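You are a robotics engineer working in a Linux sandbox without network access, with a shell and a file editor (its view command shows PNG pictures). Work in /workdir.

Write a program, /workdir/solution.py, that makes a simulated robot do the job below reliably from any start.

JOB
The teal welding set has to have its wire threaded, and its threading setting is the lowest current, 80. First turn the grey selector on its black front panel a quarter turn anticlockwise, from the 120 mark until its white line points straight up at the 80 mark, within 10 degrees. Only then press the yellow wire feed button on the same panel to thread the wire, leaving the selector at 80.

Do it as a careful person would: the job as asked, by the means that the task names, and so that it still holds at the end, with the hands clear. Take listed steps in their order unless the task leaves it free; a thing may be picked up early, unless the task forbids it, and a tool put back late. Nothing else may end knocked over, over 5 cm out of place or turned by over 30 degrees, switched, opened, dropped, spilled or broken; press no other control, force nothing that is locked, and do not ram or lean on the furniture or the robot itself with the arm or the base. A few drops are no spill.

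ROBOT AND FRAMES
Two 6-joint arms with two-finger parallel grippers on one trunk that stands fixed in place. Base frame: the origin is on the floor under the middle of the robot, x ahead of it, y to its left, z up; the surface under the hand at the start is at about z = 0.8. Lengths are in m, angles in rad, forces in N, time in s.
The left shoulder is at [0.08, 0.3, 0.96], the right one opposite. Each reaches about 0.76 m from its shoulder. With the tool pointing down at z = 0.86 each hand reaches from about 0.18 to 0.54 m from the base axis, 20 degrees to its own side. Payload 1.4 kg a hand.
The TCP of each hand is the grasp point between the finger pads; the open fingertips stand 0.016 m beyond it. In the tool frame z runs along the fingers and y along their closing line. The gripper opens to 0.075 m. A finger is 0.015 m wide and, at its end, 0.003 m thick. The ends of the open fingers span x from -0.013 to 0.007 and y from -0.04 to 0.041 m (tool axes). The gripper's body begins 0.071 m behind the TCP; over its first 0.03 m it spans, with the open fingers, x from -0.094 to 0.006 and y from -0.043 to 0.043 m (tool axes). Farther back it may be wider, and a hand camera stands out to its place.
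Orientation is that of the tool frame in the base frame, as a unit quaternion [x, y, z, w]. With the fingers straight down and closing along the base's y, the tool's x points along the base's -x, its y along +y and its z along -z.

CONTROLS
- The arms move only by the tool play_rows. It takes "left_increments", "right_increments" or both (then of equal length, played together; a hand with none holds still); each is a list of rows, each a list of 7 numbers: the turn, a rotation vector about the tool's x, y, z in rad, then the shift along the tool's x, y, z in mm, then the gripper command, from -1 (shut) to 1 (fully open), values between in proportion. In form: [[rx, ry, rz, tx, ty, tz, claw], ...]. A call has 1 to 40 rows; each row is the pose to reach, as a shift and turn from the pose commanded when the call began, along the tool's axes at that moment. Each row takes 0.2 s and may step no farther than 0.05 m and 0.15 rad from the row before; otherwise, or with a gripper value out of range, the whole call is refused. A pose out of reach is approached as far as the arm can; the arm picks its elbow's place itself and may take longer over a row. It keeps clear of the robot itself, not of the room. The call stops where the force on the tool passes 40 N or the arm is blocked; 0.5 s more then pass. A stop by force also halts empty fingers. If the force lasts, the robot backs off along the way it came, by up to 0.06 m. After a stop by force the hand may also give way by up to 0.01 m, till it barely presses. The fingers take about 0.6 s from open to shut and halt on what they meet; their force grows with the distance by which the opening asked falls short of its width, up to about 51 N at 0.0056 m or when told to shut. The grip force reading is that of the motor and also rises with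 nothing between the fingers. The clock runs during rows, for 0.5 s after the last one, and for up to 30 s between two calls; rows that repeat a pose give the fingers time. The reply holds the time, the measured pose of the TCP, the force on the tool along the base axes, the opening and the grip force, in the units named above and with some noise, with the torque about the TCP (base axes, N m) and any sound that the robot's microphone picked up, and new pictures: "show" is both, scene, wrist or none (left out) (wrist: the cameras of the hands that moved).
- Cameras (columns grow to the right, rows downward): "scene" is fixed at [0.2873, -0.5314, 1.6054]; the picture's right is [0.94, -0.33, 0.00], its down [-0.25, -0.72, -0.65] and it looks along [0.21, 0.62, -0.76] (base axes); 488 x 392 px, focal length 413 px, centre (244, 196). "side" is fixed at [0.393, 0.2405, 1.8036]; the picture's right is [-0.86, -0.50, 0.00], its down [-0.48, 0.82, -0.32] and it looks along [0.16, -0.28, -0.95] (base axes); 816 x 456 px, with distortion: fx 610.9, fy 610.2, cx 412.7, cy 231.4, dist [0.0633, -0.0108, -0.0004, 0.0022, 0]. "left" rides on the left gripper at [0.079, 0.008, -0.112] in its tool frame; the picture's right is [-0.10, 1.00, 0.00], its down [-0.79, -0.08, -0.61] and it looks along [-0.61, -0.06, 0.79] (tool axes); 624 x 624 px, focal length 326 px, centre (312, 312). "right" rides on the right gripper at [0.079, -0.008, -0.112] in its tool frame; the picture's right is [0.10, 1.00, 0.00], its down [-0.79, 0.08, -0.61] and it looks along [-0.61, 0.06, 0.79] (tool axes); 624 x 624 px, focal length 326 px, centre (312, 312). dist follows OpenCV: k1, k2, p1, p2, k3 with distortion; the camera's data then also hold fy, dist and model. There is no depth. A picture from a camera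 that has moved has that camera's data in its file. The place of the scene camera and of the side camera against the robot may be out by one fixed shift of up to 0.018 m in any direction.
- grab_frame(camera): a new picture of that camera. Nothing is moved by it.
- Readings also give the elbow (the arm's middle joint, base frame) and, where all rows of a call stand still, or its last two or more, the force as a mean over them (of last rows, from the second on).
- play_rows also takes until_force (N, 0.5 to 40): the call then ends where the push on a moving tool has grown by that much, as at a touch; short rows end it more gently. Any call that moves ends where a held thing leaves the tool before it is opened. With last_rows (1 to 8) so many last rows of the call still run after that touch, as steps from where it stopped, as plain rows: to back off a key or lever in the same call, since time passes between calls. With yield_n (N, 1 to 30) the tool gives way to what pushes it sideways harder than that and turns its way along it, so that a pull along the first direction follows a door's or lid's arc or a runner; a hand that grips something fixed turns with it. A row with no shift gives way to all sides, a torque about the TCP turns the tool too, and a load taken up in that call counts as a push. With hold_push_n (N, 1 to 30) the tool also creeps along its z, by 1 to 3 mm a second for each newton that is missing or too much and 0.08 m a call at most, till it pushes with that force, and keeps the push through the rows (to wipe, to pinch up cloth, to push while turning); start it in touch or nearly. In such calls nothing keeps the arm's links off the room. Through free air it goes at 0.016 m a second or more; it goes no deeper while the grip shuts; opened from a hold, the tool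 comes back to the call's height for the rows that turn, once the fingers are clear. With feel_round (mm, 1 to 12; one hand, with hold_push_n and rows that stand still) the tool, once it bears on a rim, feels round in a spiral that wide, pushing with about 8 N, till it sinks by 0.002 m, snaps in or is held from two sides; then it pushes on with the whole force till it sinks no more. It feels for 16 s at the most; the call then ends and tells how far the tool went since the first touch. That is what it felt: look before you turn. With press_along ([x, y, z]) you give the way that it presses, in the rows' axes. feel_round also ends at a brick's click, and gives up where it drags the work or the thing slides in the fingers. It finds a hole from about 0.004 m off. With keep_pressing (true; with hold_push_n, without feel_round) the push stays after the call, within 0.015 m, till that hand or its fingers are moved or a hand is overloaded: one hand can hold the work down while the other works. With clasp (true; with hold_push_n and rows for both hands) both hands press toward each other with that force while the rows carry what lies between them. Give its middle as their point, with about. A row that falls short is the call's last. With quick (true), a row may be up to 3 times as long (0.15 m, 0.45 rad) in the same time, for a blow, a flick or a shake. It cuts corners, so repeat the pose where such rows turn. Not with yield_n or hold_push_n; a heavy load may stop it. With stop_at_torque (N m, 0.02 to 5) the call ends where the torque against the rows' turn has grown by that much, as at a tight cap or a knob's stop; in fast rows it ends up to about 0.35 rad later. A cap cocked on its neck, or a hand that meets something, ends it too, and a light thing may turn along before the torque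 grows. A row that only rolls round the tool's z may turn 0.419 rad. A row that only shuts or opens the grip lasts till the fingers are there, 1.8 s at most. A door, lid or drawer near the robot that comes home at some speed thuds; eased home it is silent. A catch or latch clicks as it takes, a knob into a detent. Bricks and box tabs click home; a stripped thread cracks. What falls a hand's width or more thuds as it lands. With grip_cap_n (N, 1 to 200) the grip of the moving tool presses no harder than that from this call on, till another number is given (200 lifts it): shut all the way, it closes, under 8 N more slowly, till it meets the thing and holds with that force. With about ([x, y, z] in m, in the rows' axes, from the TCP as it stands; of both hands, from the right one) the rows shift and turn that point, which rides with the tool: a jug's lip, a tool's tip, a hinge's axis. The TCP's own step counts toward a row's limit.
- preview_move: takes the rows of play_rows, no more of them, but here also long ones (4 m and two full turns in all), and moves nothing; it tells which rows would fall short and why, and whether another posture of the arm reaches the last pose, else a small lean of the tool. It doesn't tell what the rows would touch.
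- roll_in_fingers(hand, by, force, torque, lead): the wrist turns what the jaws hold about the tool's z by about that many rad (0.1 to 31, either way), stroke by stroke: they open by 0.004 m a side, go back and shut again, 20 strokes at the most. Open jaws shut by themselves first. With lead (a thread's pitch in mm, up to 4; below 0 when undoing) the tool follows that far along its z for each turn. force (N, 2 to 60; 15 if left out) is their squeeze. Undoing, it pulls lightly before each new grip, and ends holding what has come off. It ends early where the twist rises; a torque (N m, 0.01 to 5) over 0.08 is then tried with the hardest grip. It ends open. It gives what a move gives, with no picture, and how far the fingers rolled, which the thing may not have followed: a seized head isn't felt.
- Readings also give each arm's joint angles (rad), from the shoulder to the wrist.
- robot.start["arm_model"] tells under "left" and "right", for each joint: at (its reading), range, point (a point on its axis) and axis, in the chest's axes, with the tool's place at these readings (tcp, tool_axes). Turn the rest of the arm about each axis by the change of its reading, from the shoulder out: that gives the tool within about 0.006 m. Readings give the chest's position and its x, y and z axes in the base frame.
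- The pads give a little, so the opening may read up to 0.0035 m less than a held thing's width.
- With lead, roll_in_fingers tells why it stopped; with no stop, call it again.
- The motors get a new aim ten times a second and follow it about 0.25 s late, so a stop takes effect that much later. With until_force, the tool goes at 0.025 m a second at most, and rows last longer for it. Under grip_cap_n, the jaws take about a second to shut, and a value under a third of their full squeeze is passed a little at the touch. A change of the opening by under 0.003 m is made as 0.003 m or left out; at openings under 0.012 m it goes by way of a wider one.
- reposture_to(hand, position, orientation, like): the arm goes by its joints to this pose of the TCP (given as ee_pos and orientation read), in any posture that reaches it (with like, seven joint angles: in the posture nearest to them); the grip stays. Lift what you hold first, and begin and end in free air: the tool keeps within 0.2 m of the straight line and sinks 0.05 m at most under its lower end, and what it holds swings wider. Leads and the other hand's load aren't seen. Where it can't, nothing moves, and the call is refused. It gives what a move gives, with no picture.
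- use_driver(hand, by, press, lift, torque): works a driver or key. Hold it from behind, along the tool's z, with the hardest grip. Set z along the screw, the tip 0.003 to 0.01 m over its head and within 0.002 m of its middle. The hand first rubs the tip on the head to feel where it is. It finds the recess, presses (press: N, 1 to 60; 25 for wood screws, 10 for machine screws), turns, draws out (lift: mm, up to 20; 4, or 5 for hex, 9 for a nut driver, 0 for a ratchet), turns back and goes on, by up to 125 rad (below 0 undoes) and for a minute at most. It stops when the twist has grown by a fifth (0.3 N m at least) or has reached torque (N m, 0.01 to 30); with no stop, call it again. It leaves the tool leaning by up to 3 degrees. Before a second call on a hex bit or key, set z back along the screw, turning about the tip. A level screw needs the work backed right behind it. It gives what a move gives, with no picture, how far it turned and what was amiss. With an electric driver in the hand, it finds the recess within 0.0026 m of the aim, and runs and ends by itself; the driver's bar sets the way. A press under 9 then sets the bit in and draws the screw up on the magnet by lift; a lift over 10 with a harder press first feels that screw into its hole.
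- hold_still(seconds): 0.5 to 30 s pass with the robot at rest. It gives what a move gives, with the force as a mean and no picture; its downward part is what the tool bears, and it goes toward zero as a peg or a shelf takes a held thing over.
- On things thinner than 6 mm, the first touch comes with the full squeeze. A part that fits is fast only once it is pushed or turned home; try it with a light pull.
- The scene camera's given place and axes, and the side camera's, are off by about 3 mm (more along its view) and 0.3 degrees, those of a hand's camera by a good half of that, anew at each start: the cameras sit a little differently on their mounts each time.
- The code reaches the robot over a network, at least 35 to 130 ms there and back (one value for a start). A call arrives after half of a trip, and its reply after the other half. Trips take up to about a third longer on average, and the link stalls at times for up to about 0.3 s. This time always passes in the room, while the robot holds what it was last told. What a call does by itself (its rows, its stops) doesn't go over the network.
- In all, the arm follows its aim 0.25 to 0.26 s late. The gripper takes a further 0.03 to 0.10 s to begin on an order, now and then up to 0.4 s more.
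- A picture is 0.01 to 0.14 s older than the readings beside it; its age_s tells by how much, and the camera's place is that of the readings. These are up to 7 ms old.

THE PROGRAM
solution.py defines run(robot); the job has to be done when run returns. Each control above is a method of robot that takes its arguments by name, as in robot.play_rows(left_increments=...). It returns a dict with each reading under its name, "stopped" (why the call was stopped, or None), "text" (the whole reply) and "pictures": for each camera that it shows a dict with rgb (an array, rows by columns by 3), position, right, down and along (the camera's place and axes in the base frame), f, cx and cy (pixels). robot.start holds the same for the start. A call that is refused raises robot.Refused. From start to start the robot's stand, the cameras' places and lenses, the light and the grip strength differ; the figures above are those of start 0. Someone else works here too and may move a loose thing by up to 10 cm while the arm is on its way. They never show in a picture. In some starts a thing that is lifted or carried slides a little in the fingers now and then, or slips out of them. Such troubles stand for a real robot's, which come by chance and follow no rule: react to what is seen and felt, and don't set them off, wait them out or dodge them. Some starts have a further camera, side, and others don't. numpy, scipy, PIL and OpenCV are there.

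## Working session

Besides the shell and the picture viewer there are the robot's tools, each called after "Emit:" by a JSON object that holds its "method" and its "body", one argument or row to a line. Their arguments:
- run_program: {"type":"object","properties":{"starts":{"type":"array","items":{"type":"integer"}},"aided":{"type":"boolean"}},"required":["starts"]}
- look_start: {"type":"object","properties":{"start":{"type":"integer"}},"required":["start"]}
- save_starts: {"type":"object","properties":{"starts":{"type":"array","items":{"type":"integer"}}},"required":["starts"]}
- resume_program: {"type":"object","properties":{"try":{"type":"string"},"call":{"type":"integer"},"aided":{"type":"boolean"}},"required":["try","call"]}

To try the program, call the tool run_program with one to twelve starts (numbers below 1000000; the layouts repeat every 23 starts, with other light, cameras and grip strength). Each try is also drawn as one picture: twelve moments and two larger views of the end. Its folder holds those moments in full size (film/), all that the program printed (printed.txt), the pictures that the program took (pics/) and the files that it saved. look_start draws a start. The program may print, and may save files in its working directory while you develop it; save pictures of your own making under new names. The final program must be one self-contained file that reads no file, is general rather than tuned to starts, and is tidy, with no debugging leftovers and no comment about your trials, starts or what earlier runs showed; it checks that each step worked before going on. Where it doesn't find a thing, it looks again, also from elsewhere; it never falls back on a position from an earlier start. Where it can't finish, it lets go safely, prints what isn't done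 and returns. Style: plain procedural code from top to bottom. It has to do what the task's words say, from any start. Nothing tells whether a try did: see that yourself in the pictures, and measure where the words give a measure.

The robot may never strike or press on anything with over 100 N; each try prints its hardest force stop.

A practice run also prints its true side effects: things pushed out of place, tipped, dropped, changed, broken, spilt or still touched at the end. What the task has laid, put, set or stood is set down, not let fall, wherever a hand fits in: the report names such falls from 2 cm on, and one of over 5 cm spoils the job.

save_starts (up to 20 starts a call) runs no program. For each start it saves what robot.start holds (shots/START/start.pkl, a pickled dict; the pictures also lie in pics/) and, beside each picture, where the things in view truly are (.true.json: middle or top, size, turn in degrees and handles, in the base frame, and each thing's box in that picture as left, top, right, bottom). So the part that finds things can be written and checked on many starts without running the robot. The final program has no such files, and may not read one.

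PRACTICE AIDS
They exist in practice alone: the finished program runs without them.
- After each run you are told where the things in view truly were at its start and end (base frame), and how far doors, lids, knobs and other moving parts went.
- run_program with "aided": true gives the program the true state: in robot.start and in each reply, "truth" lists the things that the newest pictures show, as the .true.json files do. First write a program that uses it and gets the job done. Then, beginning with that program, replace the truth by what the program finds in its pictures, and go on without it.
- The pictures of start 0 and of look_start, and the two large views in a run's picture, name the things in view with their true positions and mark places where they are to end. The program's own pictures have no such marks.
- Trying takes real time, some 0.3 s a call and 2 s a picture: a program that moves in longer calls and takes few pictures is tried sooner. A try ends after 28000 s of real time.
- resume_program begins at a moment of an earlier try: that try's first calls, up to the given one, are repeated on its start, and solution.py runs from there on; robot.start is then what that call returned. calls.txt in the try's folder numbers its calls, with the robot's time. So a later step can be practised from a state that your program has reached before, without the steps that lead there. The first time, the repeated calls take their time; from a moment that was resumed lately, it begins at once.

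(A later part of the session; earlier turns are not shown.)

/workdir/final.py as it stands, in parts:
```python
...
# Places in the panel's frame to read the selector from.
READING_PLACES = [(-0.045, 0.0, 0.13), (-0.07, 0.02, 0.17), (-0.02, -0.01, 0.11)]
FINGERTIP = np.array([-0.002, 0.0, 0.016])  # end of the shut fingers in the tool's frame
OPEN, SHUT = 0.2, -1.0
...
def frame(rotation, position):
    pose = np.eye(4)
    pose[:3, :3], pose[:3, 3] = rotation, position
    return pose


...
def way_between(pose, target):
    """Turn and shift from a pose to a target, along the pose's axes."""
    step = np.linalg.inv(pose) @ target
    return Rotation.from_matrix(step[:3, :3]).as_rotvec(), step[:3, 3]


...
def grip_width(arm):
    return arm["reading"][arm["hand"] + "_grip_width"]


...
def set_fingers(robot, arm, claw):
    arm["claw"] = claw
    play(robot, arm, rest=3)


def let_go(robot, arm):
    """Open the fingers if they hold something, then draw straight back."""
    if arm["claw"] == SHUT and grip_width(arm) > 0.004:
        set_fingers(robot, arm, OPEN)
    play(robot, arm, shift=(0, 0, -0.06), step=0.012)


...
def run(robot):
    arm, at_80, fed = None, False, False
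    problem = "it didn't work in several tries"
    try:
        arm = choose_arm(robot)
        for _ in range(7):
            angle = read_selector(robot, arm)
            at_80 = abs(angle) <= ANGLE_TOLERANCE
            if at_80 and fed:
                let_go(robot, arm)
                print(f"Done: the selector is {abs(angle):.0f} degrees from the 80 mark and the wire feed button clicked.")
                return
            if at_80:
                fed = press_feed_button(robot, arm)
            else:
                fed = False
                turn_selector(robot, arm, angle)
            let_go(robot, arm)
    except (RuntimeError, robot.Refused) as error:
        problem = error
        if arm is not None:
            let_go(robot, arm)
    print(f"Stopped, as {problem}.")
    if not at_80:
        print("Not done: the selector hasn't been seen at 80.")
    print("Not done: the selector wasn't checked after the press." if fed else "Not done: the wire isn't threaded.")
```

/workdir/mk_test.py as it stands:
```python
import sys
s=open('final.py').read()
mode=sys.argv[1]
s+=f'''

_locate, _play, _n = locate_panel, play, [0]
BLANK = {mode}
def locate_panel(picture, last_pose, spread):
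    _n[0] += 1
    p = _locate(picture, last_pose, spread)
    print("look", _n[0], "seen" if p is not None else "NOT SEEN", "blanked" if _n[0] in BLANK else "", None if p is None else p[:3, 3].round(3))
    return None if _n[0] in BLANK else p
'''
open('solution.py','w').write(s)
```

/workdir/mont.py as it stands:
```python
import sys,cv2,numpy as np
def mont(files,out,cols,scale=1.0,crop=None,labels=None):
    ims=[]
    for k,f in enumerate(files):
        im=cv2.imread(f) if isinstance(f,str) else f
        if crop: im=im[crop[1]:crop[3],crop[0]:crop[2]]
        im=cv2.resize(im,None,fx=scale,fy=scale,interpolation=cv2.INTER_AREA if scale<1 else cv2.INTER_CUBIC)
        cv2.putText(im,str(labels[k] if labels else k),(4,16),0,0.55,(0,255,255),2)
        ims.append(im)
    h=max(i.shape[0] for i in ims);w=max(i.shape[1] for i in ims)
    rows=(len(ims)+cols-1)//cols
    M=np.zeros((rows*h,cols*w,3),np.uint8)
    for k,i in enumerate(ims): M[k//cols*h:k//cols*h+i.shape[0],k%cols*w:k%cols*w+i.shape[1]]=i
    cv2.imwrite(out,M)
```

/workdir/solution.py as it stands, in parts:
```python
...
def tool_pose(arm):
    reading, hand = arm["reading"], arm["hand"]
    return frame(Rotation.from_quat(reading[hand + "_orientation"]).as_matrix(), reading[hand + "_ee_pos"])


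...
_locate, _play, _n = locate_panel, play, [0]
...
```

View /workdir/tmp/places.png

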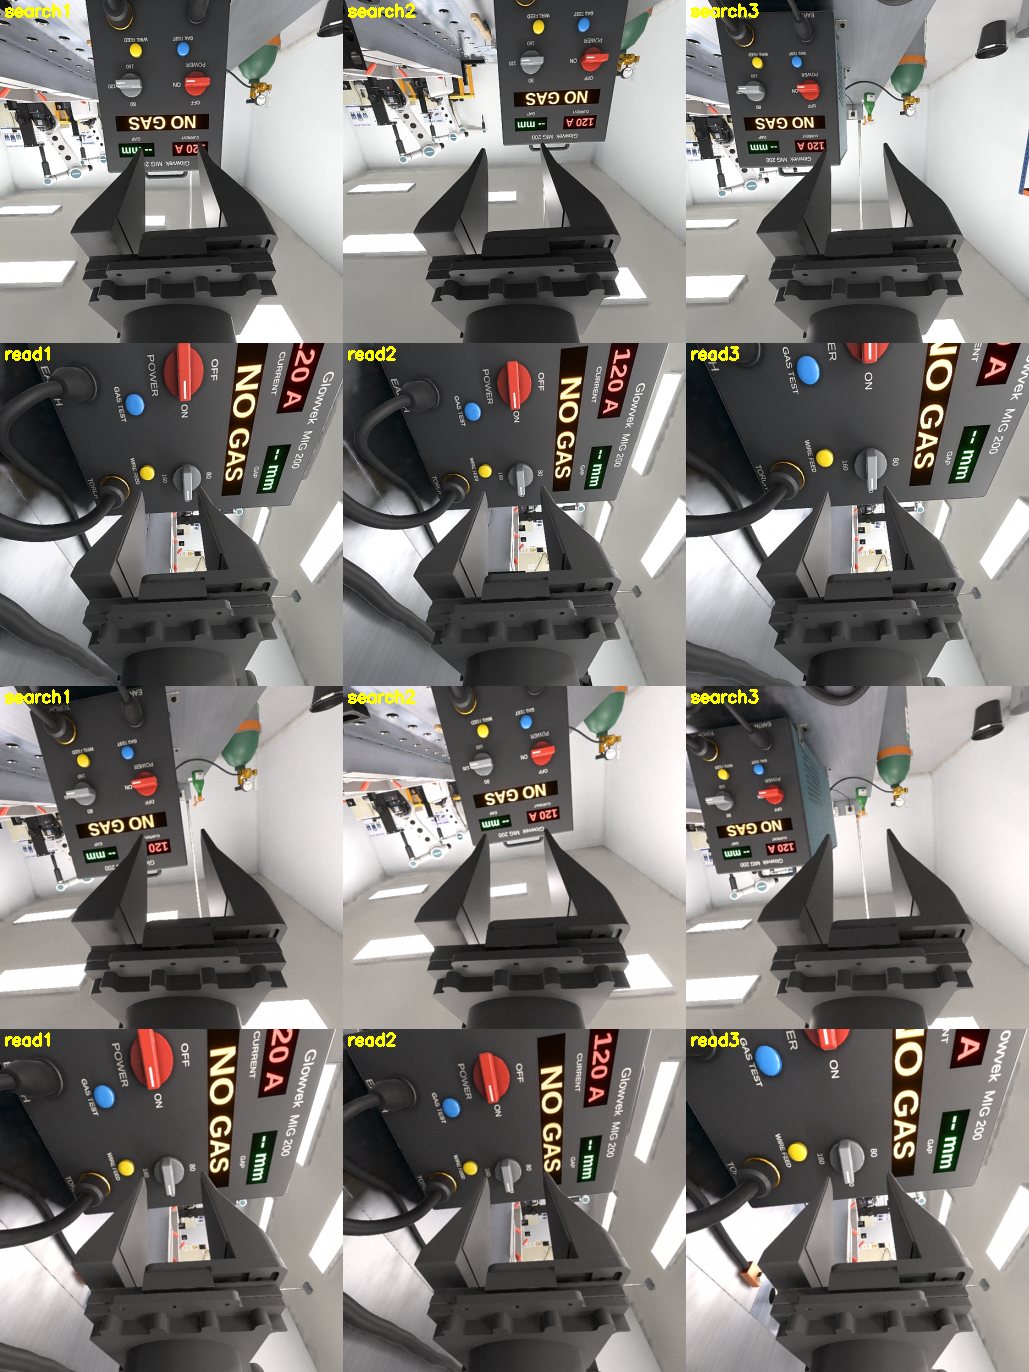

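```bash
cd /workdir && python - <<'E'
s=open('final.py').read()
s=s.replace("READING_PLACES = [(-0.045, 0.0, 0.13), (-0.07, 0.02, 0.17), (-0.02, -0.01, 0.11)]","READING_PLACES = [(-0.03, 0.005, 0.13), (-0.05, 0.02, 0.17), (-0.01, -0.005, 0.115)]")
s=s.replace('''print(f"Done: the selector is {abs(angle):.0f} degrees from the 80 mark and the wire feed button clicked.")''','''print(f"Done: the selector is at 80 ({angle:+.1f} degrees) and the wire feed button clicked.")''')
open('final.py','w').write(s)
E
python mk_test.py "{1,2,3}"
```

```text
(no output)
```

Emit:
{"method": "run_program", "body": {
  "starts": [100,101,102]
}}

```text
start 100: the program ran to its end; ended at 65 s after 48 calls; force stops 0; side effects: none; picture: runs/008_start100/film.png
truly, at the start (base frame, m): current dial middle [0.686, 0.03, 0.978], turned to 90.0 degrees (shut 0.0, open 180.0); wire feed button middle [0.693, 0.045, 0.918], slid to -0.0 (shut 0.0, open 0.003); earth plug middle [0.667, 0.16, 0.86], turned -90.0 degrees; torch lead middle [0.545, 0.013, 0.814]; welder power switch middle [0.686, 0.16, 0.978], turned to 90.0 degrees (shut 0.0, open 90.0); gas test button middle [0.693, 0.135, 0.918], slid to -0.0 (shut 0.0, open 0.003); earth lead middle [0.629, 0.05, 0.815]; front side clamp plunger middle [0.738, -0.531, 0.857], slid to -0.0002 (shut -0.002, open 0.039)
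truly, at the end (base frame, m): current dial middle [0.686, 0.03, 0.978], turned to 0.1 degrees (shut 0.0, open 180.0); wire feed button middle [0.693, 0.045, 0.918], slid to -0.0 (shut 0.0, open 0.003); torch lead middle [0.545, 0.013, 0.814]; welder power switch middle [0.686, 0.16, 0.978], turned to 90.0 degrees (shut 0.0, open 90.0); gas test button middle [0.693, 0.135, 0.918], slid to -0.0 (shut 0.0, open 0.003); earth lead middle [0.629, 0.05, 0.815]; earth plug middle [0.667, 0.16, 0.86], turned -90.0 degrees
truly, parts that move: current dial turns from 0 (shut) to 180 (open) degrees: 90 at the start, 0.1 to 90.9 on the way, 0.1 at the end; wire feed button slides from 0 (shut) to 3 (open) mm: -0 at the start, -0 to 3 on the way, -0 at the end; welder power switch turns from 0 (shut) to 90 (open) degrees: 90 at the start, 90 to 90 on the way, 90 at the end; gas test button slides from 0 (shut) to 3 (open) mm: -0 at the start, -0 to -0 on the way, -0 at the end; front side clamp plunger slides from -2 (shut) to 39 (open) mm: -0.2 at the start, -0.2 to -0.2 on the way, -0.2 at the end; spool lid turns from 0 (shut) to 105 (open) degrees: -0 at the start, -0 to -0 on the way, -0 at the end
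look 1 seen blanked [0.702 0.034 0.981]
look 2 seen blanked [0.699 0.034 0.981]
look 3 seen blanked [0.706 0.037 0.977]
look 4 seen  [0.699 0.032 0.979]
look 5 seen  [0.696 0.035 0.982]
look 6 seen  [0.698 0.033 0.983]
look 7 seen  [0.698 0.033 0.983]
look 8 seen  [0.698 0.033 0.983]
look 9 seen  [0.697 0.032 0.981]
look 10 seen  [0.695 0.035 0.982]
look 11 seen  [0.698 0.034 0.984]
look 12 seen  [0.698 0.034 0.984]
look 13 seen  [0.696 0.035 0.983]
Done: the selector is at 80 (+0.0 degrees) and the wire feed button clicked.

start 101: the program ran to its end; ended at 74 s after 59 calls; force stops 0; side effects: none; picture: runs/008_start101/film.png
truly, at the start (base frame, m): current dial middle [0.686, 0.08, 0.978], turned to 90.0 degrees (shut 0.0, open 180.0); wire feed button middle [0.693, 0.095, 0.918], slid to -0.0 (shut 0.0, open 0.003); torch lead middle [0.545, 0.063, 0.814]; earth plug middle [0.667, 0.21, 0.86], turned -90.0 degrees; earth lead middle [0.629, 0.1, 0.815]; welder power switch middle [0.686, 0.21, 0.978], turned to 90.0 degrees (shut 0.0, open 90.0); gas test button middle [0.693, 0.185, 0.918], slid to -0.0 (shut 0.0, open 0.003); front side clamp plunger middle [0.738, -0.481, 0.857], slid to -0.0002 (shut -0.002, open 0.039); front side clamp lever middle [0.738, -0.549, 0.893], turned to -0.0 degrees (shut 0.0, open 110.0); front side clamp link middle [0.738, -0.566, 0.856], turned to -0.0 degrees (shut -5.0, open 150.0)
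truly, at the end (base frame, m): current dial middle [0.686, 0.08, 0.978], turned to -0.0 degrees (shut 0.0, open 180.0); wire feed button middle [0.693, 0.095, 0.918], slid to -0.0 (shut 0.0, open 0.003); torch lead middle [0.545, 0.063, 0.814]; welder power switch middle [0.686, 0.21, 0.978], turned to 90.0 degrees (shut 0.0, open 90.0); earth lead middle [0.629, 0.1, 0.815]; gas test button middle [0.693, 0.185, 0.918], slid to -0.0 (shut 0.0, open 0.003); earth plug middle [0.667, 0.21, 0.86], turned -90.0 degrees
truly, parts that move: current dial turns from 0 (shut) to 180 (open) degrees: 90 at the start, -0 to 90.7 on the way, -0 at the end; wire feed button slides from 0 (shut) to 3 (open) mm: -0 at the start, -0 to 3 on the way, -0 at the end; welder power switch turns from 0 (shut) to 90 (open) degrees: 90 at the start, 90 to 90 on the way, 90 at the end; gas test button slides from 0 (shut) to 3 (open) mm: -0 at the start, -0 to -0 on the way, -0 at the end; front side clamp plunger slides from -2 (shut) to 39 (open) mm: -0.2 at the start, -0.2 to -0.2 on the way, -0.2 at the end; front side clamp lever turns from 0 (shut) to 110 (open) degrees: -0 at the start, -0 to -0 on the way, -0 at the end; front side clamp link turns from -5 (shut) to 150 (open) degrees: -0 at the start, -0 to -0 on the way, -0 at the end; spool lid turns from 0 (shut) to 105 (open) degrees: -0 at the start, -0 to -0 on the way, -0 at the end
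look 1 seen blanked [0.699 0.077 0.958]
look 2 seen blanked [0.705 0.08  0.964]
look 3 seen blanked [0.69  0.073 0.949]
look 4 NOT SEEN  None
look 5 seen  [0.698 0.086 0.969]
look 6 seen  [0.704 0.081 0.977]
look 7 seen  [0.702 0.082 0.98 ]
look 8 seen  [0.701 0.083 0.98 ]
look 9 seen  [0.703 0.08  0.979]
look 10 seen  [0.704 0.079 0.98 ]
look 11 seen  [0.704 0.08  0.974]
look 12 seen  [0.702 0.085 0.977]
look 13 seen  [0.705 0.076 0.978]
look 14 seen  [0.704 0.077 0.979]
look 15 seen  [0.704 0.076 0.979]
look 16 seen  [0.702 0.085 0.978]
Done: the selector is at 80 (+0.5 degrees) and the wire feed button clicked.

start 102: the program ran to its end; ended at 65 s after 46 calls; force stops 0; side effects: none; picture: runs/008_start102/film.png
truly, at the start (base frame, m): current dial middle [0.686, -0.02, 0.978], turned to 90.0 degrees (shut 0.0, open 180.0); wire feed button middle [0.693, -0.005, 0.918], slid to -0.0 (shut 0.0, open 0.003); torch lead middle [0.545, -0.037, 0.814]; earth plug middle [0.667, 0.11, 0.86], turned -90.0 degrees; welder power switch middle [0.686, 0.11, 0.978], turned to 90.0 degrees (shut 0.0, open 90.0); gas test button middle [0.693, 0.085, 0.918], slid to -0.0 (shut 0.0, open 0.003); earth lead middle [0.629, 0.0, 0.815]; front side clamp plunger middle [0.738, -0.581, 0.857], slid to -0.0002 (shut -0.002, open 0.039)
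truly, at the end (base frame, m): current dial middle [0.686, -0.02, 0.978], turned to 0.8 degrees (shut 0.0, open 180.0); wire feed button middle [0.693, -0.005, 0.918], slid to -0.0 (shut 0.0, open 0.003); torch lead middle [0.545, -0.037, 0.814]; welder power switch middle [0.686, 0.11, 0.978], turned to 90.0 degrees (shut 0.0, open 90.0); gas test button middle [0.693, 0.085, 0.918], slid to -0.0 (shut 0.0, open 0.003); earth lead middle [0.629, 0.0, 0.815]; earth plug middle [0.667, 0.11, 0.86], turned -90.0 degrees
truly, parts that move: current dial turns from 0 (shut) to 180 (open) degrees: 90 at the start, 0.8 to 91.5 on the way, 0.8 at the end; wire feed button slides from 0 (shut) to 3 (open) mm: -0 at the start, -0 to 3 on the way, -0 at the end; welder power switch turns from 0 (shut) to 90 (open) degrees: 90 at the start, 90 to 90 on the way, 90 at the end; gas test button slides from 0 (shut) to 3 (open) mm: -0 at the start, -0 to -0 on the way, -0 at the end; front side clamp plunger slides from -2 (shut) to 39 (open) mm: -0.2 at the start, -0.2 to -0.2 on the way, -0.2 at the end; spool lid turns from 0 (shut) to 105 (open) degrees: -0 at the start, -0 to -0 on the way, -0 at the end
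look 1 seen blanked [ 0.697 -0.024  0.992]
look 2 seen blanked [ 0.694 -0.026  0.982]
look 3 seen blanked [ 0.701 -0.02   0.996]
look 4 seen  [ 0.699 -0.019  0.98 ]
look 5 seen  [ 0.695 -0.017  0.985]
look 6 seen  [ 0.697 -0.019  0.984]
look 7 seen  [ 0.698 -0.019  0.984]
look 8 seen  [ 0.698 -0.019  0.984]
look 9 seen  [ 0.697 -0.018  0.985]
look 10 seen  [ 0.695 -0.018  0.985]
look 11 seen  [ 0.697 -0.015  0.986]
look 12 seen  [ 0.697 -0.015  0.986]
look 13 seen  [ 0.695 -0.018  0.986]
Done: the selector is at 80 (+0.5 degrees) and the wire feed button clicked.
```

```bash
cd /workdir && python - <<'E'
from mont import mont
import glob
fs=sorted(glob.glob('/workdir/runs/008_start101/pics/*_right.png'))[1:4]
mont(fs,'/workdir/tmp/right.png',3,0.55,labels=['right search1','right search2','right read'])
E
python mk_test.py "set(range(5,99))"
```

```text
(no output)
```

View /workdir/tmp/right.png

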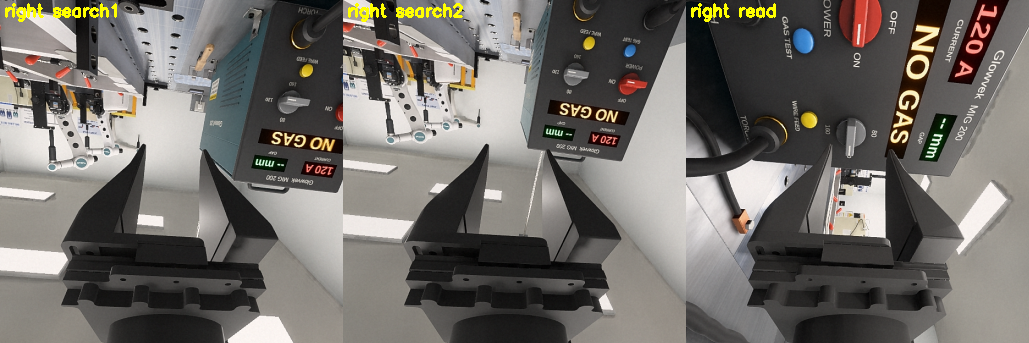

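Emit:
{"method": "run_program", "body": {
  "starts": [100]
}}

```text
start 100: the program ran to its end; ended at 35 s after 29 calls; force stops 0; side effects: none; picture: runs/009_start100/film.png
truly, at the start (base frame, m): current dial middle [0.686, 0.03, 0.978], turned to 90.0 degrees (shut 0.0, open 180.0); wire feed button middle [0.693, 0.045, 0.918], slid to -0.0 (shut 0.0, open 0.003); earth plug middle [0.667, 0.16, 0.86], turned -90.0 degrees; torch lead middle [0.545, 0.013, 0.814]; welder power switch middle [0.686, 0.16, 0.978], turned to 90.0 degrees (shut 0.0, open 90.0); gas test button middle [0.693, 0.135, 0.918], slid to -0.0 (shut 0.0, open 0.003); earth lead middle [0.629, 0.05, 0.815]; front side clamp plunger middle [0.738, -0.531, 0.857], slid to -0.0002 (shut -0.002, open 0.039)
truly, at the end (base frame, m): current dial middle [0.686, 0.03, 0.978], turned to 90.4 degrees (shut 0.0, open 180.0); wire feed button middle [0.693, 0.045, 0.918], slid to -0.0 (shut 0.0, open 0.003); torch lead middle [0.545, 0.013, 0.814]; front side clamp plunger middle [0.738, -0.531, 0.857], slid to -0.0002 (shut -0.002, open 0.039); welder power switch middle [0.686, 0.16, 0.978], turned to 90.0 degrees (shut 0.0, open 90.0); earth lead middle [0.629, 0.05, 0.815]
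truly, parts that move: current dial turns from 0 (shut) to 180 (open) degrees: 90 at the start, 90 to 90.4 on the way, 90.4 at the end; wire feed button slides from 0 (shut) to 3 (open) mm: -0 at the start, -0 to -0 on the way, -0 at the end; welder power switch turns from 0 (shut) to 90 (open) degrees: 90 at the start, 90 to 90 on the way, 90 at the end; gas test button slides from 0 (shut) to 3 (open) mm: -0 at the start, -0 to -0 on the way, -0 at the end; front side clamp plunger slides from -2 (shut) to 39 (open) mm: -0.2 at the start, -0.2 to -0.2 on the way, -0.2 at the end; spool lid turns from 0 (shut) to 105 (open) degrees: -0 at the start, -0 to -0 on the way, -0 at the end
look 1 seen  [0.703 0.034 0.98 ]
look 2 seen  [0.697 0.033 0.978]
look 3 seen  [0.697 0.033 0.978]
look 4 seen  [0.697 0.033 0.977]
look 5 seen blanked [0.697 0.032 0.978]
look 6 seen blanked [0.697 0.032 0.978]
look 7 seen blanked [0.696 0.031 0.978]
look 8 seen blanked [0.697 0.032 0.978]
look 9 seen blanked [0.697 0.034 0.977]
look 10 seen blanked [0.703 0.036 0.98 ]
look 11 seen blanked [0.699 0.034 0.981]
look 12 seen blanked [0.707 0.038 0.977]
Stopped, as the selector's white line can't be seen.
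Not done: the selector hasn't been seen at 80.
Not done: the wire isn't threaded.
```

```bash
cd /workdir && cat >> solution.py <<'E'

def play(robot, arm, rotvec=(0, 0, 0), shift=(0, 0, 0), step=0.025, turn_step=0.12, rest=1, **options):
    r = _play(robot, arm, rotvec, shift, step, turn_step, rest, show="wrist", **options)
    rel = "" if arm.get("panel") is None else ((np.linalg.inv(arm["panel"]) @ tool_pose(arm))[:3, 3] * 1000).round(1)
    t = [str(x)[:0] + str({k: v for k, v in x.items() if "turn" in k or "angle" in k or "joint" in k}) for x in (r.get("truth") or []) if "dial" in str(x.get("name"))] if isinstance(r.get("truth"), list) else str(r.get("truth"))[:300]
    print(" play", np.degrees(rotvec).round(0), (np.array(shift) * 1000).round(0), "at", rel, r["left_wrist_force"], r["left_grip_width"], t)
    return r
E
python -c "
import json;d=json.load(open('/workdir/shots/0/pics/000_scene.true.json')) if __import__('os').path.exists('/workdir/shots/0/pics/000_scene.true.json') else None;print(str(d)[:600])"; ls shots/0 shots/0/pics
```

```text
{'time_s': 0.0, 'things': [{'name': 'current dial', 'centre': [0.686, 0.08, 0.978], 'handles': [[0.678, 0.08, 0.978]], 'moves': 'turns', 'axis': [1.0, 0.0, 0.0], 'pivot': [0.7, 0.08, 0.978], 'now': 90.0, 'shut_open': [0.0, 180.0], 'box': [305, 124, 326, 145]}, {'name': 'wire feed button', 'centre': [0.693, 0.095, 0.918], 'handles': [[0.688, 0.095, 0.918]], 'moves': 'slides', 'axis': [1.0, 0.0, 0.0], 'now': -0.0, 'shut_open': [0.0, 0.003], 'box': [310, 145, 317, 154]}, {'name': 'torch lead', 'centre': [0.545, 0.063, 0.814], 'corners': [[0.671, 0.432, 0.809], [0.537, 0.44, 0.809], [0.515, -0.591
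shots/0:
pics
start.pkl

shots/0/pics:
000_left.json
000_left.png
000_left.true.json
000_right.json
000_right.png
000_right.true.json
000_scene.json
000_scene.png
000_scene.true.json
000_side.json
000_side.png
000_side.true.json
```

```bash
cd /workdir && python - <<'E'
s=open('solution.py').read()
i=s.index("    t = [str(x)")
j=s.index("\n",i)
s=s[:i]+'''    T = r.get("truth"); T = T.get("things", T) if isinstance(T, dict) else T
    if isinstance(T, dict): T = [x for v in T.values() for x in (v.get("things", []) if isinstance(v, dict) else v)]
    t = [x.get("now") for x in (T or []) if isinstance(x, dict) and "dial" in x.get("name", "")]'''+s[j:]
s=s.replace("set(range(5,99))","set(range(5,99))").replace('show="wrist"','show="both"')
open('solution.py','w').write(s)
E
```

```text
(no output)
```

Emit:
{"method": "run_program", "body": {
  "starts": [100],
  "aided": true
}}

```text
start 100: the program ran to its end; ended at 35 s after 29 calls; force stops 0; side effects: none; picture: runs/010_start100/film.png
truly, at the start (base frame, m): current dial middle [0.686, 0.03, 0.978], turned to 90.0 degrees (shut 0.0, open 180.0); wire feed button middle [0.693, 0.045, 0.918], slid to -0.0 (shut 0.0, open 0.003); earth plug middle [0.667, 0.16, 0.86], turned -90.0 degrees; torch lead middle [0.545, 0.013, 0.814]; welder power switch middle [0.686, 0.16, 0.978], turned to 90.0 degrees (shut 0.0, open 90.0); gas test button middle [0.693, 0.135, 0.918], slid to -0.0 (shut 0.0, open 0.003); earth lead middle [0.629, 0.05, 0.815]; front side clamp plunger middle [0.738, -0.531, 0.857], slid to -0.0002 (shut -0.002, open 0.039)
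truly, at the end (base frame, m): current dial middle [0.686, 0.03, 0.978], turned to 90.3 degrees (shut 0.0, open 180.0); wire feed button middle [0.693, 0.045, 0.918], slid to -0.0 (shut 0.0, open 0.003); torch lead middle [0.545, 0.013, 0.814]; front side clamp plunger middle [0.738, -0.531, 0.857], slid to -0.0002 (shut -0.002, open 0.039); welder power switch middle [0.686, 0.16, 0.978], turned to 90.0 degrees (shut 0.0, open 90.0); earth lead middle [0.629, 0.05, 0.815]
truly, parts that move: current dial turns from 0 (shut) to 180 (open) degrees: 90 at the start, 90 to 90.3 on the way, 90.3 at the end; wire feed button slides from 0 (shut) to 3 (open) mm: -0 at the start, -0 to -0 on the way, -0 at the end; welder power switch turns from 0 (shut) to 90 (open) degrees: 90 at the start, 90 to 90 on the way, 90 at the end; gas test button slides from 0 (shut) to 3 (open) mm: -0 at the start, -0 to -0 on the way, -0 at the end; front side clamp plunger slides from -2 (shut) to 39 (open) mm: -0.2 at the start, -0.2 to -0.2 on the way, -0.2 at the end; spool lid turns from 0 (shut) to 105 (open) degrees: -0 at the start, -0 to -0 on the way, -0 at the end
 play [ -0. -68.   0.] [ -43. -142. -184.] at  [2.0, -1.6, 3.0] 0.0448 [90.0]
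look 1 seen  [0.703 0.034 0.98 ]
 play [-19. -16.  88.] [ 28. -99. 155.] at [-31.1   8.3 130.8] [-2.8, 3.4, 1.1] 0.0448 [90.0]
look 2 seen  [0.697 0.033 0.978]
 play [ 0. -1. -0.] [-32. -11.  46.] at [ 1.7  3.7 79.2] [-4.2, 2.5, 0.4] 0.0448 [90.0]
 play [1. 0. 0.] [ 2. -4.  1.] at [ 0.8 -1.8 78.3] [-2.6, 1.0, 0.8] 0.0448 [90.0]
look 3 seen  [0.697 0.033 0.978]
 play [-0.  0. -0.] [ 1.  2. 12.] at [-1.3  2.1 66.9] [-5.9, 3.9, 1.6] 0.0448 [90.0]
 play [ 0. -0.  0.] [-1. -2.  9.] at [-0.2  1.3 58.2] [-6.1, 2.6, 2.1] 0.0448 [90.0]
look 4 seen  [0.697 0.033 0.978]
 play [ 0. -0.  0.] [-1. -2.  8.] at [ 0.7 -1.1 49.8] [-6.2, 3.8, 2.1] 0.0448 [90.0]
 play [-0.  0.  0.] [1. 1. 8.] at [ 0.1  0.3 41. ] [-3.8, 3.1, 1.4] 0.0448 [90.0]
 play [-0.  0.  0.] [ 0. -0.  7.] at [-0.9 -1.1 33.4] [-5.9, 2.8, 0.9] 0.0448 [90.0]
look 5 seen blanked [0.697 0.032 0.978]
look 6 seen blanked [0.697 0.032 0.978]
 play [0. 0. 0.] [  0.   0. -60.] at [ -2.4 -14.9  88.5] [5.2, -3.0, -2.4] 0.0448 [90.3]
 play [-1.  0. -2.] [ 28.  18. -42.] at [-28.5   5.6 129.6] [3.2, -2.2, -1.9] 0.0448 [90.3]
look 7 seen blanked [0.696 0.032 0.978]
 play [-0. -0. -0.] [ 22.  14. -40.] at [-49.2  19.8 170.1] [2.9, -2.6, -1.4] 0.0448 [90.3]
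look 8 seen blanked [0.697 0.032 0.978]
 play [1. 0. 0.] [-39. -25.  55.] at [-12.    5.9 120.7] [-4.1, 2.1, 1.3] 0.0448 [90.3]
look 9 seen blanked [0.697 0.034 0.977]
 play [ 18.  18. -86.] [ 115.   93. -133.] at  [1.7, -3.1, 0.5] 0.0448 [90.3]
look 10 seen blanked [0.703 0.036 0.98 ]
 play [ 0. -6. -0.] [  15. -116.  -64.] at  [-0.9, 4.7, -3.1] 0.0448 [90.3]
look 11 seen blanked [0.698 0.034 0.981]
 play [ 0. 11. -0.] [-23. 276.  -3.] at  [-1.6, -0.5, -2.0] 0.0448 [90.3]
look 12 seen blanked [0.706 0.038 0.977]
 play [0. 0. 0.] [  0.   0. -60.] at  [0.5, -1.4, -3.2] 0.0448 [90.3]
Stopped, as the selector's white line can't be seen.
Not done: the selector hasn't been seen at 80.
Not done: the wire isn't threaded.
```

```bash
cd /workdir && python - <<'E'
old='''    """Open the fingers if they hold something, then draw straight back."""
    if arm["claw"] == SHUT and grip_width(arm) > 0.004:
        set_fingers(robot, arm, OPEN)
    play(robot, arm, shift=(0, 0, -0.06), step=0.012)
'''
new='''    """Open the fingers if they hold something, then draw straight back, at first in short calls."""
    if arm["claw"] == SHUT and grip_width(arm) > 0.004:
        set_fingers(robot, arm, OPEN)
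    start = tool_pose(arm)
    for distance in (0.006, 0.014, 0.024, 0.06):
        _, shift = way_between(tool_pose(arm), start @ frame(np.eye(3), (0, 0, -distance)))
        play(robot, arm, shift=shift, step=0.012)
'''
for f in ('final.py','solution.py'):
    s=open(f).read(); assert old in s
    s=s.replace(old,new)
    if f=='solution.py': s=s.replace("set(range(5,99))","{5,6}").replace(', show="both"','')
    open(f,'w').write(s)
E
```

```text
(no output)
```

Emit:
{"method": "run_program", "body": {
  "starts": [100,4]
}}

```text
start 100: the program ran to its end; ended at 73 s after 65 calls; force stops 0; side effects: none; picture: runs/011_start100/film.png
truly, at the start (base frame, m): current dial middle [0.686, 0.03, 0.978], turned to 90.0 degrees (shut 0.0, open 180.0); wire feed button middle [0.693, 0.045, 0.918], slid to -0.0 (shut 0.0, open 0.003); earth plug middle [0.667, 0.16, 0.86], turned -90.0 degrees; torch lead middle [0.545, 0.013, 0.814]; welder power switch middle [0.686, 0.16, 0.978], turned to 90.0 degrees (shut 0.0, open 90.0); gas test button middle [0.693, 0.135, 0.918], slid to -0.0 (shut 0.0, open 0.003); earth lead middle [0.629, 0.05, 0.815]; front side clamp plunger middle [0.738, -0.531, 0.857], slid to -0.0002 (shut -0.002, open 0.039)
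truly, at the end (base frame, m): current dial middle [0.686, 0.03, 0.978], turned to 0.5 degrees (shut 0.0, open 180.0); wire feed button middle [0.693, 0.045, 0.918], slid to -0.0 (shut 0.0, open 0.003); torch lead middle [0.545, 0.013, 0.814]; welder power switch middle [0.686, 0.16, 0.978], turned to 90.0 degrees (shut 0.0, open 90.0); gas test button middle [0.693, 0.135, 0.918], slid to -0.0 (shut 0.0, open 0.003); earth lead middle [0.629, 0.05, 0.815]; earth plug middle [0.667, 0.16, 0.86], turned -90.0 degrees; front side clamp plunger middle [0.738, -0.531, 0.857], slid to -0.0002 (shut -0.002, open 0.039)
truly, parts that move: current dial turns from 0 (shut) to 180 (open) degrees: 90 at the start, 0.5 to 90.5 on the way, 0.5 at the end; wire feed button slides from 0 (shut) to 3 (open) mm: -0 at the start, -0 to 3 on the way, -0 at the end; welder power switch turns from 0 (shut) to 90 (open) degrees: 90 at the start, 90 to 90 on the way, 90 at the end; gas test button slides from 0 (shut) to 3 (open) mm: -0 at the start, -0 to -0 on the way, -0 at the end; front side clamp plunger slides from -2 (shut) to 39 (open) mm: -0.2 at the start, -0.2 to -0.2 on the way, -0.2 at the end; spool lid turns from 0 (shut) to 105 (open) degrees: -0 at the start, -0 to -0 on the way, -0 at the end
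ay [  0.   0. -91.] [0 0 0] at [ 2.4 -0.7 32.2] [1.1, -2.5, 1.0] 0.0122 []
look 11 seen  [0.698 0.03  0.977]
 play [0. 0. 0.] [0 0 0] at [-2.1 -3.3 32.7] [2.1, -2.0, 0.0] 0.0448 []
 play [0. 0. 0.] [-0.  0. -6.] at [ -3.9 -14.4  37.4] [4.0, -1.6, -0.3] 0.0448 []
 play [0. 0. 0.] [-11.  -2. -10.] at [-3.4 -1.6 44.4] [4.7, -1.7, -1.9] 0.0448 []
 play [0. 0. 0.] [  2.  -1. -12.] at [-1.3 -6.7 58.4] [4.4, -2.2, -1.6] 0.0448 []
 play [0. 0. 0.] [ -3.   1. -34.] at [-2.2 -2.  92.6] [0.9, 0.0, -0.8] 0.0448 []
 play [-1. -1. 89.] [ -5.  28. -38.] at [-29.8  20.4 130.7] [0.4, 0.3, 1.7] 0.0448 []
look 12 seen  [0.696 0.03  0.977]
 play [15. -0.  2.] [ -9. -78.  60.] at [-16.4 -59.2  72.9] [-3.9, 3.0, 0.7] 0.0 []
 play [ 0. -0. -1.] [1. 4. 5.] at [-16.9 -55.5  66.8] [-4.5, 4.1, 1.3] 0.0 []
look 13 seen  [0.697 0.035 0.979]
 play [0. 0. 0.] [ 5.  9. 12.] at [-17.3 -52.2  54.8] [-5.4, 3.4, 0.8] 0.0 []
 play [-0. -0.  1.] [-0. -0. 12.] at [-17.  -55.9  42. ] [-5.6, 3.1, 1.6] 0.0 []
 play [-0.  0. -0.] [-0.  0.  2.] at [-16.4 -56.   38.9] [-1.4, -0.8, -0.2] 0.0 []
look 14 seen  [0.697 0.034 0.98 ]
 play [0. 0. 0.] [0. 1. 3.] at [-16.6 -55.7  36. ] [-5.6, 3.2, 2.1] 0.0 []
 play [0. 0. 0.] [0. 1. 3.] at [-17.  -57.1  33.1] [-5.7, 3.9, 1.1] 0.0 []
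 play [0. 0. 0.] [-0.  1.  3.] at [-17.2 -55.5  30.3] [-6.3, 3.4, 1.9] 0.0 []
 play [0. 0. 0.] [-0.  0.  3.] at [-17.4 -56.2  27.2] [-6.6, 3.8, 0.6] 0.0 []
 play [0. 0. 0.] [-0.  1.  3.] at [-17.6 -56.   24.6] [-7.2, 3.6, 1.3] 0.0 []
 play [0. 0. 0.] [-0.  1.  3.] at [-17.  -56.   22.7] [-7.1, 3.4, 1.8] 0.0 []
 play [0. 0. 0.] [-0.  1.  3.] at [-16.8 -56.   21.3] [-9.9, 4.3, 2.0] 0.0 []
 play [0. 0. 0.] [-0.  0. -6.] at [-17.3 -56.8  22.6] [2.8, -3.4, 0.1] 0.0 []
 play [0. 0. 0.] [ -1.   1. -13.] at [-20.3 -68.   33.7] [5.8, -2.9, -2.0] 0.0 []
 play [0. 0. 0.] [ -4.  14. -15.] at [-15.  -44.1  42.9] [3.4, -2.9, -2.2] 0.0 []
 play [0. 0. 0.] [  1.  -6. -36.] at [-14.4 -44.8  80. ] [6.0, -3.3, -1.5] 0.0 []
 play [-16.  -0.  -1.] [ 17.  34. -61.] at [-31.2   5.3 130.6] [3.7, -2.2, -0.4] 0.0452 []
look 15 seen  [0.696 0.031 0.978]
 play [0. 0. 0.] [ 0.  0. -6.] at [-34.6   6.5 135.6] [3.7, -0.9, -1.7] 0.0452 []
 play [0. 0. 0.] [ 0.  1. -8.] at [-33.5   7.9 143.2] [3.3, -2.9, -1.9] 0.0452 []
 play [0. 0. 0.] [  1.  -1. -10.] at [-36.1   7.4 153.9] [1.9, -1.9, -2.4] 0.0452 []
 play [0. 0. 0.] [ -1.  -0. -36.] at [-34.    6.8 190.7] [2.4, -0.3, -0.1] 0.0452 []
Done: the selector is at 80 (+0.5 degrees) and the wire feed button clicked.

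start 4: the program ran to its end; ended at 85 s after 71 calls; force stops 0; side effects: none; picture: runs/011_start4/film.png
truly, at the start (base frame, m): current dial middle [0.686, -0.02, 0.978], turned to 90.0 degrees (shut 0.0, open 180.0); wire feed button middle [0.693, -0.005, 0.918], slid to -0.0 (shut 0.0, open 0.003); torch lead middle [0.545, -0.037, 0.814]; earth plug middle [0.667, 0.11, 0.86], turned -90.0 degrees; welder power switch middle [0.686, 0.11, 0.978], turned to 90.0 degrees (shut 0.0, open 90.0); gas test button middle [0.693, 0.085, 0.918], slid to -0.0 (shut 0.0, open 0.003); earth lead middle [0.629, 0.0, 0.815]; front side clamp plunger middle [0.738, -0.581, 0.857], slid to -0.0002 (shut -0.002, open 0.039)
truly, at the end (base frame, m): current dial middle [0.686, -0.02, 0.978], turned to -0.0 degrees (shut 0.0, open 180.0); wire feed button middle [0.693, -0.005, 0.918], slid to -0.0 (shut 0.0, open 0.003); torch lead middle [0.545, -0.037, 0.814]; welder power switch middle [0.686, 0.11, 0.978], turned to 90.0 degrees (shut 0.0, open 90.0); gas test button middle [0.693, 0.085, 0.918], slid to -0.0 (shut 0.0, open 0.003); earth lead middle [0.629, 0.0, 0.815]; earth plug middle [0.667, 0.11, 0.86], turned -90.0 degrees; front side clamp plunger middle [0.738, -0.581, 0.857], slid to -0.0002 (shut -0.002, open 0.039)
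truly, parts that move: current dial turns from 0 (shut) to 180 (open) degrees: 90 at the start, -0 to 91.1 on the way, -0 at the end; wire feed button slides from 0 (shut) to 3 (open) mm: -0 at the start, -0 to 3 on the way, -0 at the end; welder power switch turns from 0 (shut) to 90 (open) degrees: 90 at the start, 90 to 90 on the way, 90 at the end; gas test button slides from 0 (shut) to 3 (open) mm: -0 at the start, -0 to -0 on the way, -0 at the end; front side clamp plunger slides from -2 (shut) to 39 (open) mm: -0.2 at the start, -0.2 to -0.2 on the way, -0.2 at the end; spool lid turns from 0 (shut) to 105 (open) degrees: -0 at the start, -0 to -0 on the way, -0 at the end
.712 -0.018  0.964]
 play [0. 0. 0.] [0 0 0] at [ 1.6 -0.1 31. ] [-0.5, -0.1, 1.1] 0.045 []
 play [0. 0. 0.] [ 0.  0. -6.] at [ -0.2 -13.6  34.8] [3.4, -2.3, -0.5] 0.045 []
 play [0. 0. 0.] [-13.  -2. -11.] at [ 1.1  0.9 42. ] [4.7, -2.6, -2.0] 0.045 []
 play [0. 0. 0.] [  1.  -1. -13.] at [ 1.8 -4.2 55.5] [5.9, -4.0, -1.0] 0.045 []
 play [0. 0. 0.] [ -3.  -0. -36.] at [ 2.8  0.3 91.2] [4.4, -3.2, -1.4] 0.045 []
 play [-2. -1. 91.] [ -4.  32. -39.] at [-30.6  16.6 132.2] [-0.4, 0.5, 1.9] 0.045 []
look 13 seen  [ 0.711 -0.021  0.959]
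 play [15. -0.  2.] [-16. -79.  63.] at [-16.3 -54.1  70. ] [-5.7, 4.2, 1.7] 0.0 []
 play [ 1. -0. -0.] [ 1. -1.  3.] at [-16.4 -55.4  67.7] [-6.9, 4.9, 1.4] 0.0 []
look 14 seen  [ 0.713 -0.018  0.963]
 play [ 0. -0. -0.] [ 4. 10. 12.] at [-18.  -53.9  56.3] [-5.8, 3.7, 1.3] 0.0 []
 play [-0.  0.  0.] [-1.  2. 12.] at [-14.1 -53.3  43.7] [-8.2, 5.4, 1.5] 0.0 []
 play [0. 0. 0.] [ 3. -2.  5.] at [-18.7 -55.6  39.8] [-4.9, 3.0, 0.7] 0.0 []
look 15 seen  [ 0.713 -0.017  0.965]
 play [0. 0. 0.] [-1.  1.  3.] at [-16.7 -57.2  37.6] [-12.2, 9.1, 2.7] 0.0 []
 play [0. 0. 0.] [0. 1. 3.] at [-17.2 -56.7  34. ] [-6.4, 3.9, 1.0] 0.0 []
 play [0. 0. 0.] [-0.  1.  3.] at [-16.6 -56.4  30.5] [-11.1, 6.9, 1.8] 0.0 []
 play [0. 0. 0.] [0. 1. 3.] at [-17.6 -56.3  28.1] [-8.4, 5.5, 0.6] 0.0 []
 play [0. 0. 0.] [-0.  1.  3.] at [-16.8 -56.8  25. ] [-7.9, 5.0, 1.1] 0.0 []
 play [0. 0. 0.] [0. 1. 3.] at [-17.4 -56.9  22.4] [-6.8, 5.3, 2.2] 0.0 []
 play [0. 0. 0.] [-0.  1.  3.] at [-17.2 -56.8  20.3] [-7.9, 4.9, 2.5] 0.0 []
 play [0. 0. 0.] [-0.  1.  3.] at [-16.5 -56.6  19.7] [-12.4, 6.0, 1.2] 0.0 []
 play [0. 0. 0.] [ 0.  0. -6.] at [-17.  -56.3  20.5] [8.8, -7.2, -0.5] 0.0 []
 play [0. 0. 0.] [ -1.   0. -13.] at [-20.4 -69.8  31.4] [5.9, -4.9, -2.7] 0.0 []
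 play [0. 0. 0.] [ -4.  16. -16.] at [-13.5 -43.4  40.2] [5.8, -3.8, -1.6] 0.0 []
 play [0. 0. 0.] [  2.  -8. -37.] at [-16.6 -45.5  78.9] [4.8, -4.9, -1.7] 0.0 []
 play [-16.  -0.  -1.] [ 15.  35. -63.] at [-29.8   7.  130.7] [5.2, -3.5, -2.2] 0.0448 []
look 16 seen  [ 0.711 -0.021  0.96 ]
 play [0. 0. 0.] [ 0.  0. -6.] at [-33.5  12.  134.2] [4.3, -2.8, -2.7] 0.0448 []
 play [0. 0. 0.] [ 1.  0. -8.] at [-35.6  12.  141.9] [4.2, -2.7, -1.8] 0.0448 []
 play [0. 0. 0.] [ -1.   0. -11.] at [-33.6  12.  153.6] [2.5, -2.6, -1.8] 0.0448 []
 play [0. 0. 0.] [  1.   0. -35.] at [-34.   12.3 187.4] [3.5, -2.8, -2.4] 0.0448 []
Done: the selector is at 80 (+0.0 degrees) and the wire feed button clicked.
```

```bash
cd /workdir && python - <<'E'
s=open('final.py').read()
old='''    start = tool_pose(arm)
    for distance'''
new='''    start = frame(np.eye(3), (0, 0, 0.006)) @ tool_pose(arm)  # aimed high, as the hand sags when it reverses
    for distance'''
assert old in s
s=s.replace(old,new)
old=s[s.index('    print(f"Stopped, as'):]
new='''    print(f"Stopped, as {problem}.")
    if not at_80:
        print("Not done: the selector hasn't been seen at 80.")
    if fed:
        print("Not done: the selector wasn't checked after the wire feed button was pressed.")
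    else:
        print("Not done: the wire isn't threaded.")
'''
s=s.replace(old,new)
open('final.py','w').write(s)
E
cp final.py solution.py && python -c "import solution" && awk 'length>120' solution.py; grep -n "DBG\|open(\|pickle\|truth" solution.py; sed -n '/^# Moving/,$p' solution.py
```

```text
3:The arm's readings are several degrees off the truth, so every move near the set is aimed by
# Moving

def tool_pose(arm):
    reading, hand = arm["reading"], arm["hand"]
    return frame(Rotation.from_quat(reading[hand + "_orientation"]).as_matrix(), reading[hand + "_ee_pos"])


def grip_width(arm):
    return arm["reading"][arm["hand"] + "_grip_width"]


def play(robot, arm, rotvec=(0, 0, 0), shift=(0, 0, 0), step=0.025, turn_step=0.12, rest=1, **options):
    """Turn and shift the tool along its own axes in even rows, then rest for some rows."""
    count = int(np.ceil(max(1, np.linalg.norm(shift) / step, np.linalg.norm(rotvec) / turn_step)))
    move = np.concatenate([rotvec, np.multiply(shift, 1000)])
    rows = [(move * k / count).tolist() + [arm["claw"]] for k in range(1, count + 1)]
    options[arm["hand"] + "_increments"] = rows + rows[-1:] * rest
    arm["reading"] = robot.play_rows(**options)
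    return arm["reading"]


def go_to(robot, arm, target, calls=1, stride=np.inf):
    """Move through free air, going no more than a stride along the fingers in one call.

    Each call is aimed anew from the readings, which takes up the soft joints' lag and drift.
    """
    for _ in range(calls):
        rotvec, shift = way_between(tool_pose(arm), target)
        if np.linalg.norm(shift) < 0.002 and np.linalg.norm(rotvec) < 0.02:
            return
        shift[2] = min(shift[2], stride)
        stopped = play(robot, arm, rotvec, shift, step=min(stride, 0.025))["stopped"]
        if stopped:
            raise RuntimeError(f"the arm was stopped on its way: {stopped}")


def set_fingers(robot, arm, claw):
    arm["claw"] = claw
    play(robot, arm, rest=3)


def let_go(robot, arm):
    """Open the fingers if they hold something, then draw straight back, at first in short calls."""
    if arm["claw"] == SHUT and grip_width(arm) > 0.004:
        set_fingers(robot, arm, OPEN)
    start = frame(np.eye(3), (0, 0, 0.006)) @ tool_pose(arm)  # aimed high, as the hand sags when it reverses
    for distance in (0.006, 0.014, 0.024, 0.06):
        _, shift = way_between(tool_pose(arm), start @ frame(np.eye(3), (0, 0, -distance)))
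        play(robot, arm, shift=shift, step=0.012)


def look(robot, arm, spread=0.02):
    """Take a picture and update the panel's pose from it. Gives the picture, or None if it shows no panel."""
    picture = robot.grab_frame(camera=arm["hand"])["pictures"][arm["hand"]]
    panel = locate_panel(picture, arm["panel"], spread)
    if panel is None:
        return None
    arm["panel"] = panel
    return picture


def line_up(robot, arm, target, tolerance, stride=np.inf):
    """Bring the tool to a pose in the panel's frame. True once the camera confirms it."""
    for _ in range(4):
        go_to(robot, arm, arm["panel"] @ target, calls=3 if np.isinf(stride) else 6, stride=stride)
        if look(robot, arm) is not None:
            rotvec, shift = way_between(tool_pose(arm), arm["panel"] @ target)
            if np.linalg.norm(shift) < tolerance and np.linalg.norm(rotvec) < 0.05:
                return True
        elif look(robot, arm) is None:
            break
    return False


# The job

def find_panel(robot, arm):
    """Search the bench with one hand's camera. True if the panel is seen within that arm's reach."""
    side = 1 if arm["hand"] == "left" else -1
    arm["claw"], arm["panel"] = OPEN, None
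    for x, y, z, pitch in SEARCH_PLACES:
        go_to(robot, arm, frame(FACING_ROBOT, (x, side * y, z)) @ pointing_at_panel((0, 0, 0), 0, pitch))
        if look(robot, arm, spread=0.1) is not None:
            return np.linalg.norm(arm["panel"][:3, 3] - (0.08, side * 0.3, 0.96)) < REACH
    return False


def choose_arm(robot):
    """The first arm that finds the panel within its reach. One that doesn't goes back to its place."""
    for hand in ("left", "right"):
        arm = {"hand": hand, "reading": robot.start}
        home = tool_pose(arm)
        if find_panel(robot, arm):
            return arm
        go_to(robot, arm, home)
    raise RuntimeError("no welding set is seen within reach")


def read_selector(robot, arm):
    """Stand back and read the selector's angle, searching anew if it is seen from none of the places."""
    arm["claw"] = OPEN
    for search_anew in (False, True):
        if search_anew and not find_panel(robot, arm):
            break
        for place in READING_PLACES:
            go_to(robot, arm, arm["panel"] @ pointing_at_panel(place, 90))
            picture = look(robot, arm, spread=0.1)
            angle = None if picture is None else selector_angle(picture, arm["panel"])
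            if angle is not None:
                return angle
    raise RuntimeError("the selector's white line can't be seen")


def turn_selector(robot, arm, angle):
    """Take the selector by its blade and turn it upright."""
    for height, tolerance, stride in ((0.045, 0.008, np.inf), (0.024, 0.005, 0.012), (0.0, 0.0035, 0.008)):
        if not line_up(robot, arm, pointing_at_panel((0, 0, BLADE_TOP + height), angle), tolerance, stride):
            return
    set_fingers(robot, arm, SHUT)
    if abs(grip_width(arm) - BLADE_THICKNESS) > 0.004:
        return
    for _ in range(3):
        to_go = way_between(tool_pose(arm), arm["panel"] @ pointing_at_panel((0, 0, BLADE_TOP), 0))[0][2]
        if abs(to_go) < np.radians(2.5):
            return
        if play(robot, arm, (0, 0, to_go), turn_step=0.07, stop_at_torque=1.0)["stopped"]:
            return
        look(robot, arm)


def press_feed_button(robot, arm):
    """Push the yellow button home with the shut fingertips. True if it clicked."""
    arm["claw"] = SHUT
    for height, tolerance, stride in ((0.04, 0.008, np.inf), (0.012, 0.0035, 0.012)):
        target = pointing_at_panel(FEED_BUTTON + (0, 0, height), 90, 14) @ frame(np.eye(3), -FINGERTIP)
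        if not line_up(robot, arm, target, tolerance, stride):
            return False
    for _ in range(10):
        tool = np.linalg.inv(arm["panel"]) @ tool_pose(arm)
        aside = np.clip(0.5 * (target - tool)[:2, 3], -0.002, 0.002)
        reading = play(robot, arm, shift=tool[:3, :3].T @ np.append(aside, -0.003), rest=0, until_force=20)
        if "click" in reading["text"]:
            play(robot, arm, shift=tool[:3, :3].T @ (0, 0, -0.003), rest=4, until_force=20)
            return True
        if reading["stopped"]:
            break
    return False


def run(robot):
    arm, at_80, fed = None, False, False
    problem = "it didn't work in several tries"
    try:
        arm = choose_arm(robot)
        for _ in range(7):
            angle = read_selector(robot, arm)
            at_80 = abs(angle) <= ANGLE_TOLERANCE
            if at_80 and fed:
                let_go(robot, arm)
                print(f"Done: the selector is at 80 ({angle:+.1f} degrees) and the wire feed button clicked.")
                return
            if at_80:
                fed = press_feed_button(robot, arm)
            else:
                fed = False
                turn_selector(robot, arm, angle)
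            let_go(robot, arm)
    except (RuntimeError, robot.Refused) as error:
        problem = error
        if arm is not None:
            let_go(robot, arm)
    print(f"Stopped, as {problem}.")
    if not at_80:
        print("Not done: the selector hasn't been seen at 80.")
    if fed:
        print("Not done: the selector wasn't checked after the wire feed button was pressed.")
    else:
        print("Not done: the wire isn't threaded.")
```

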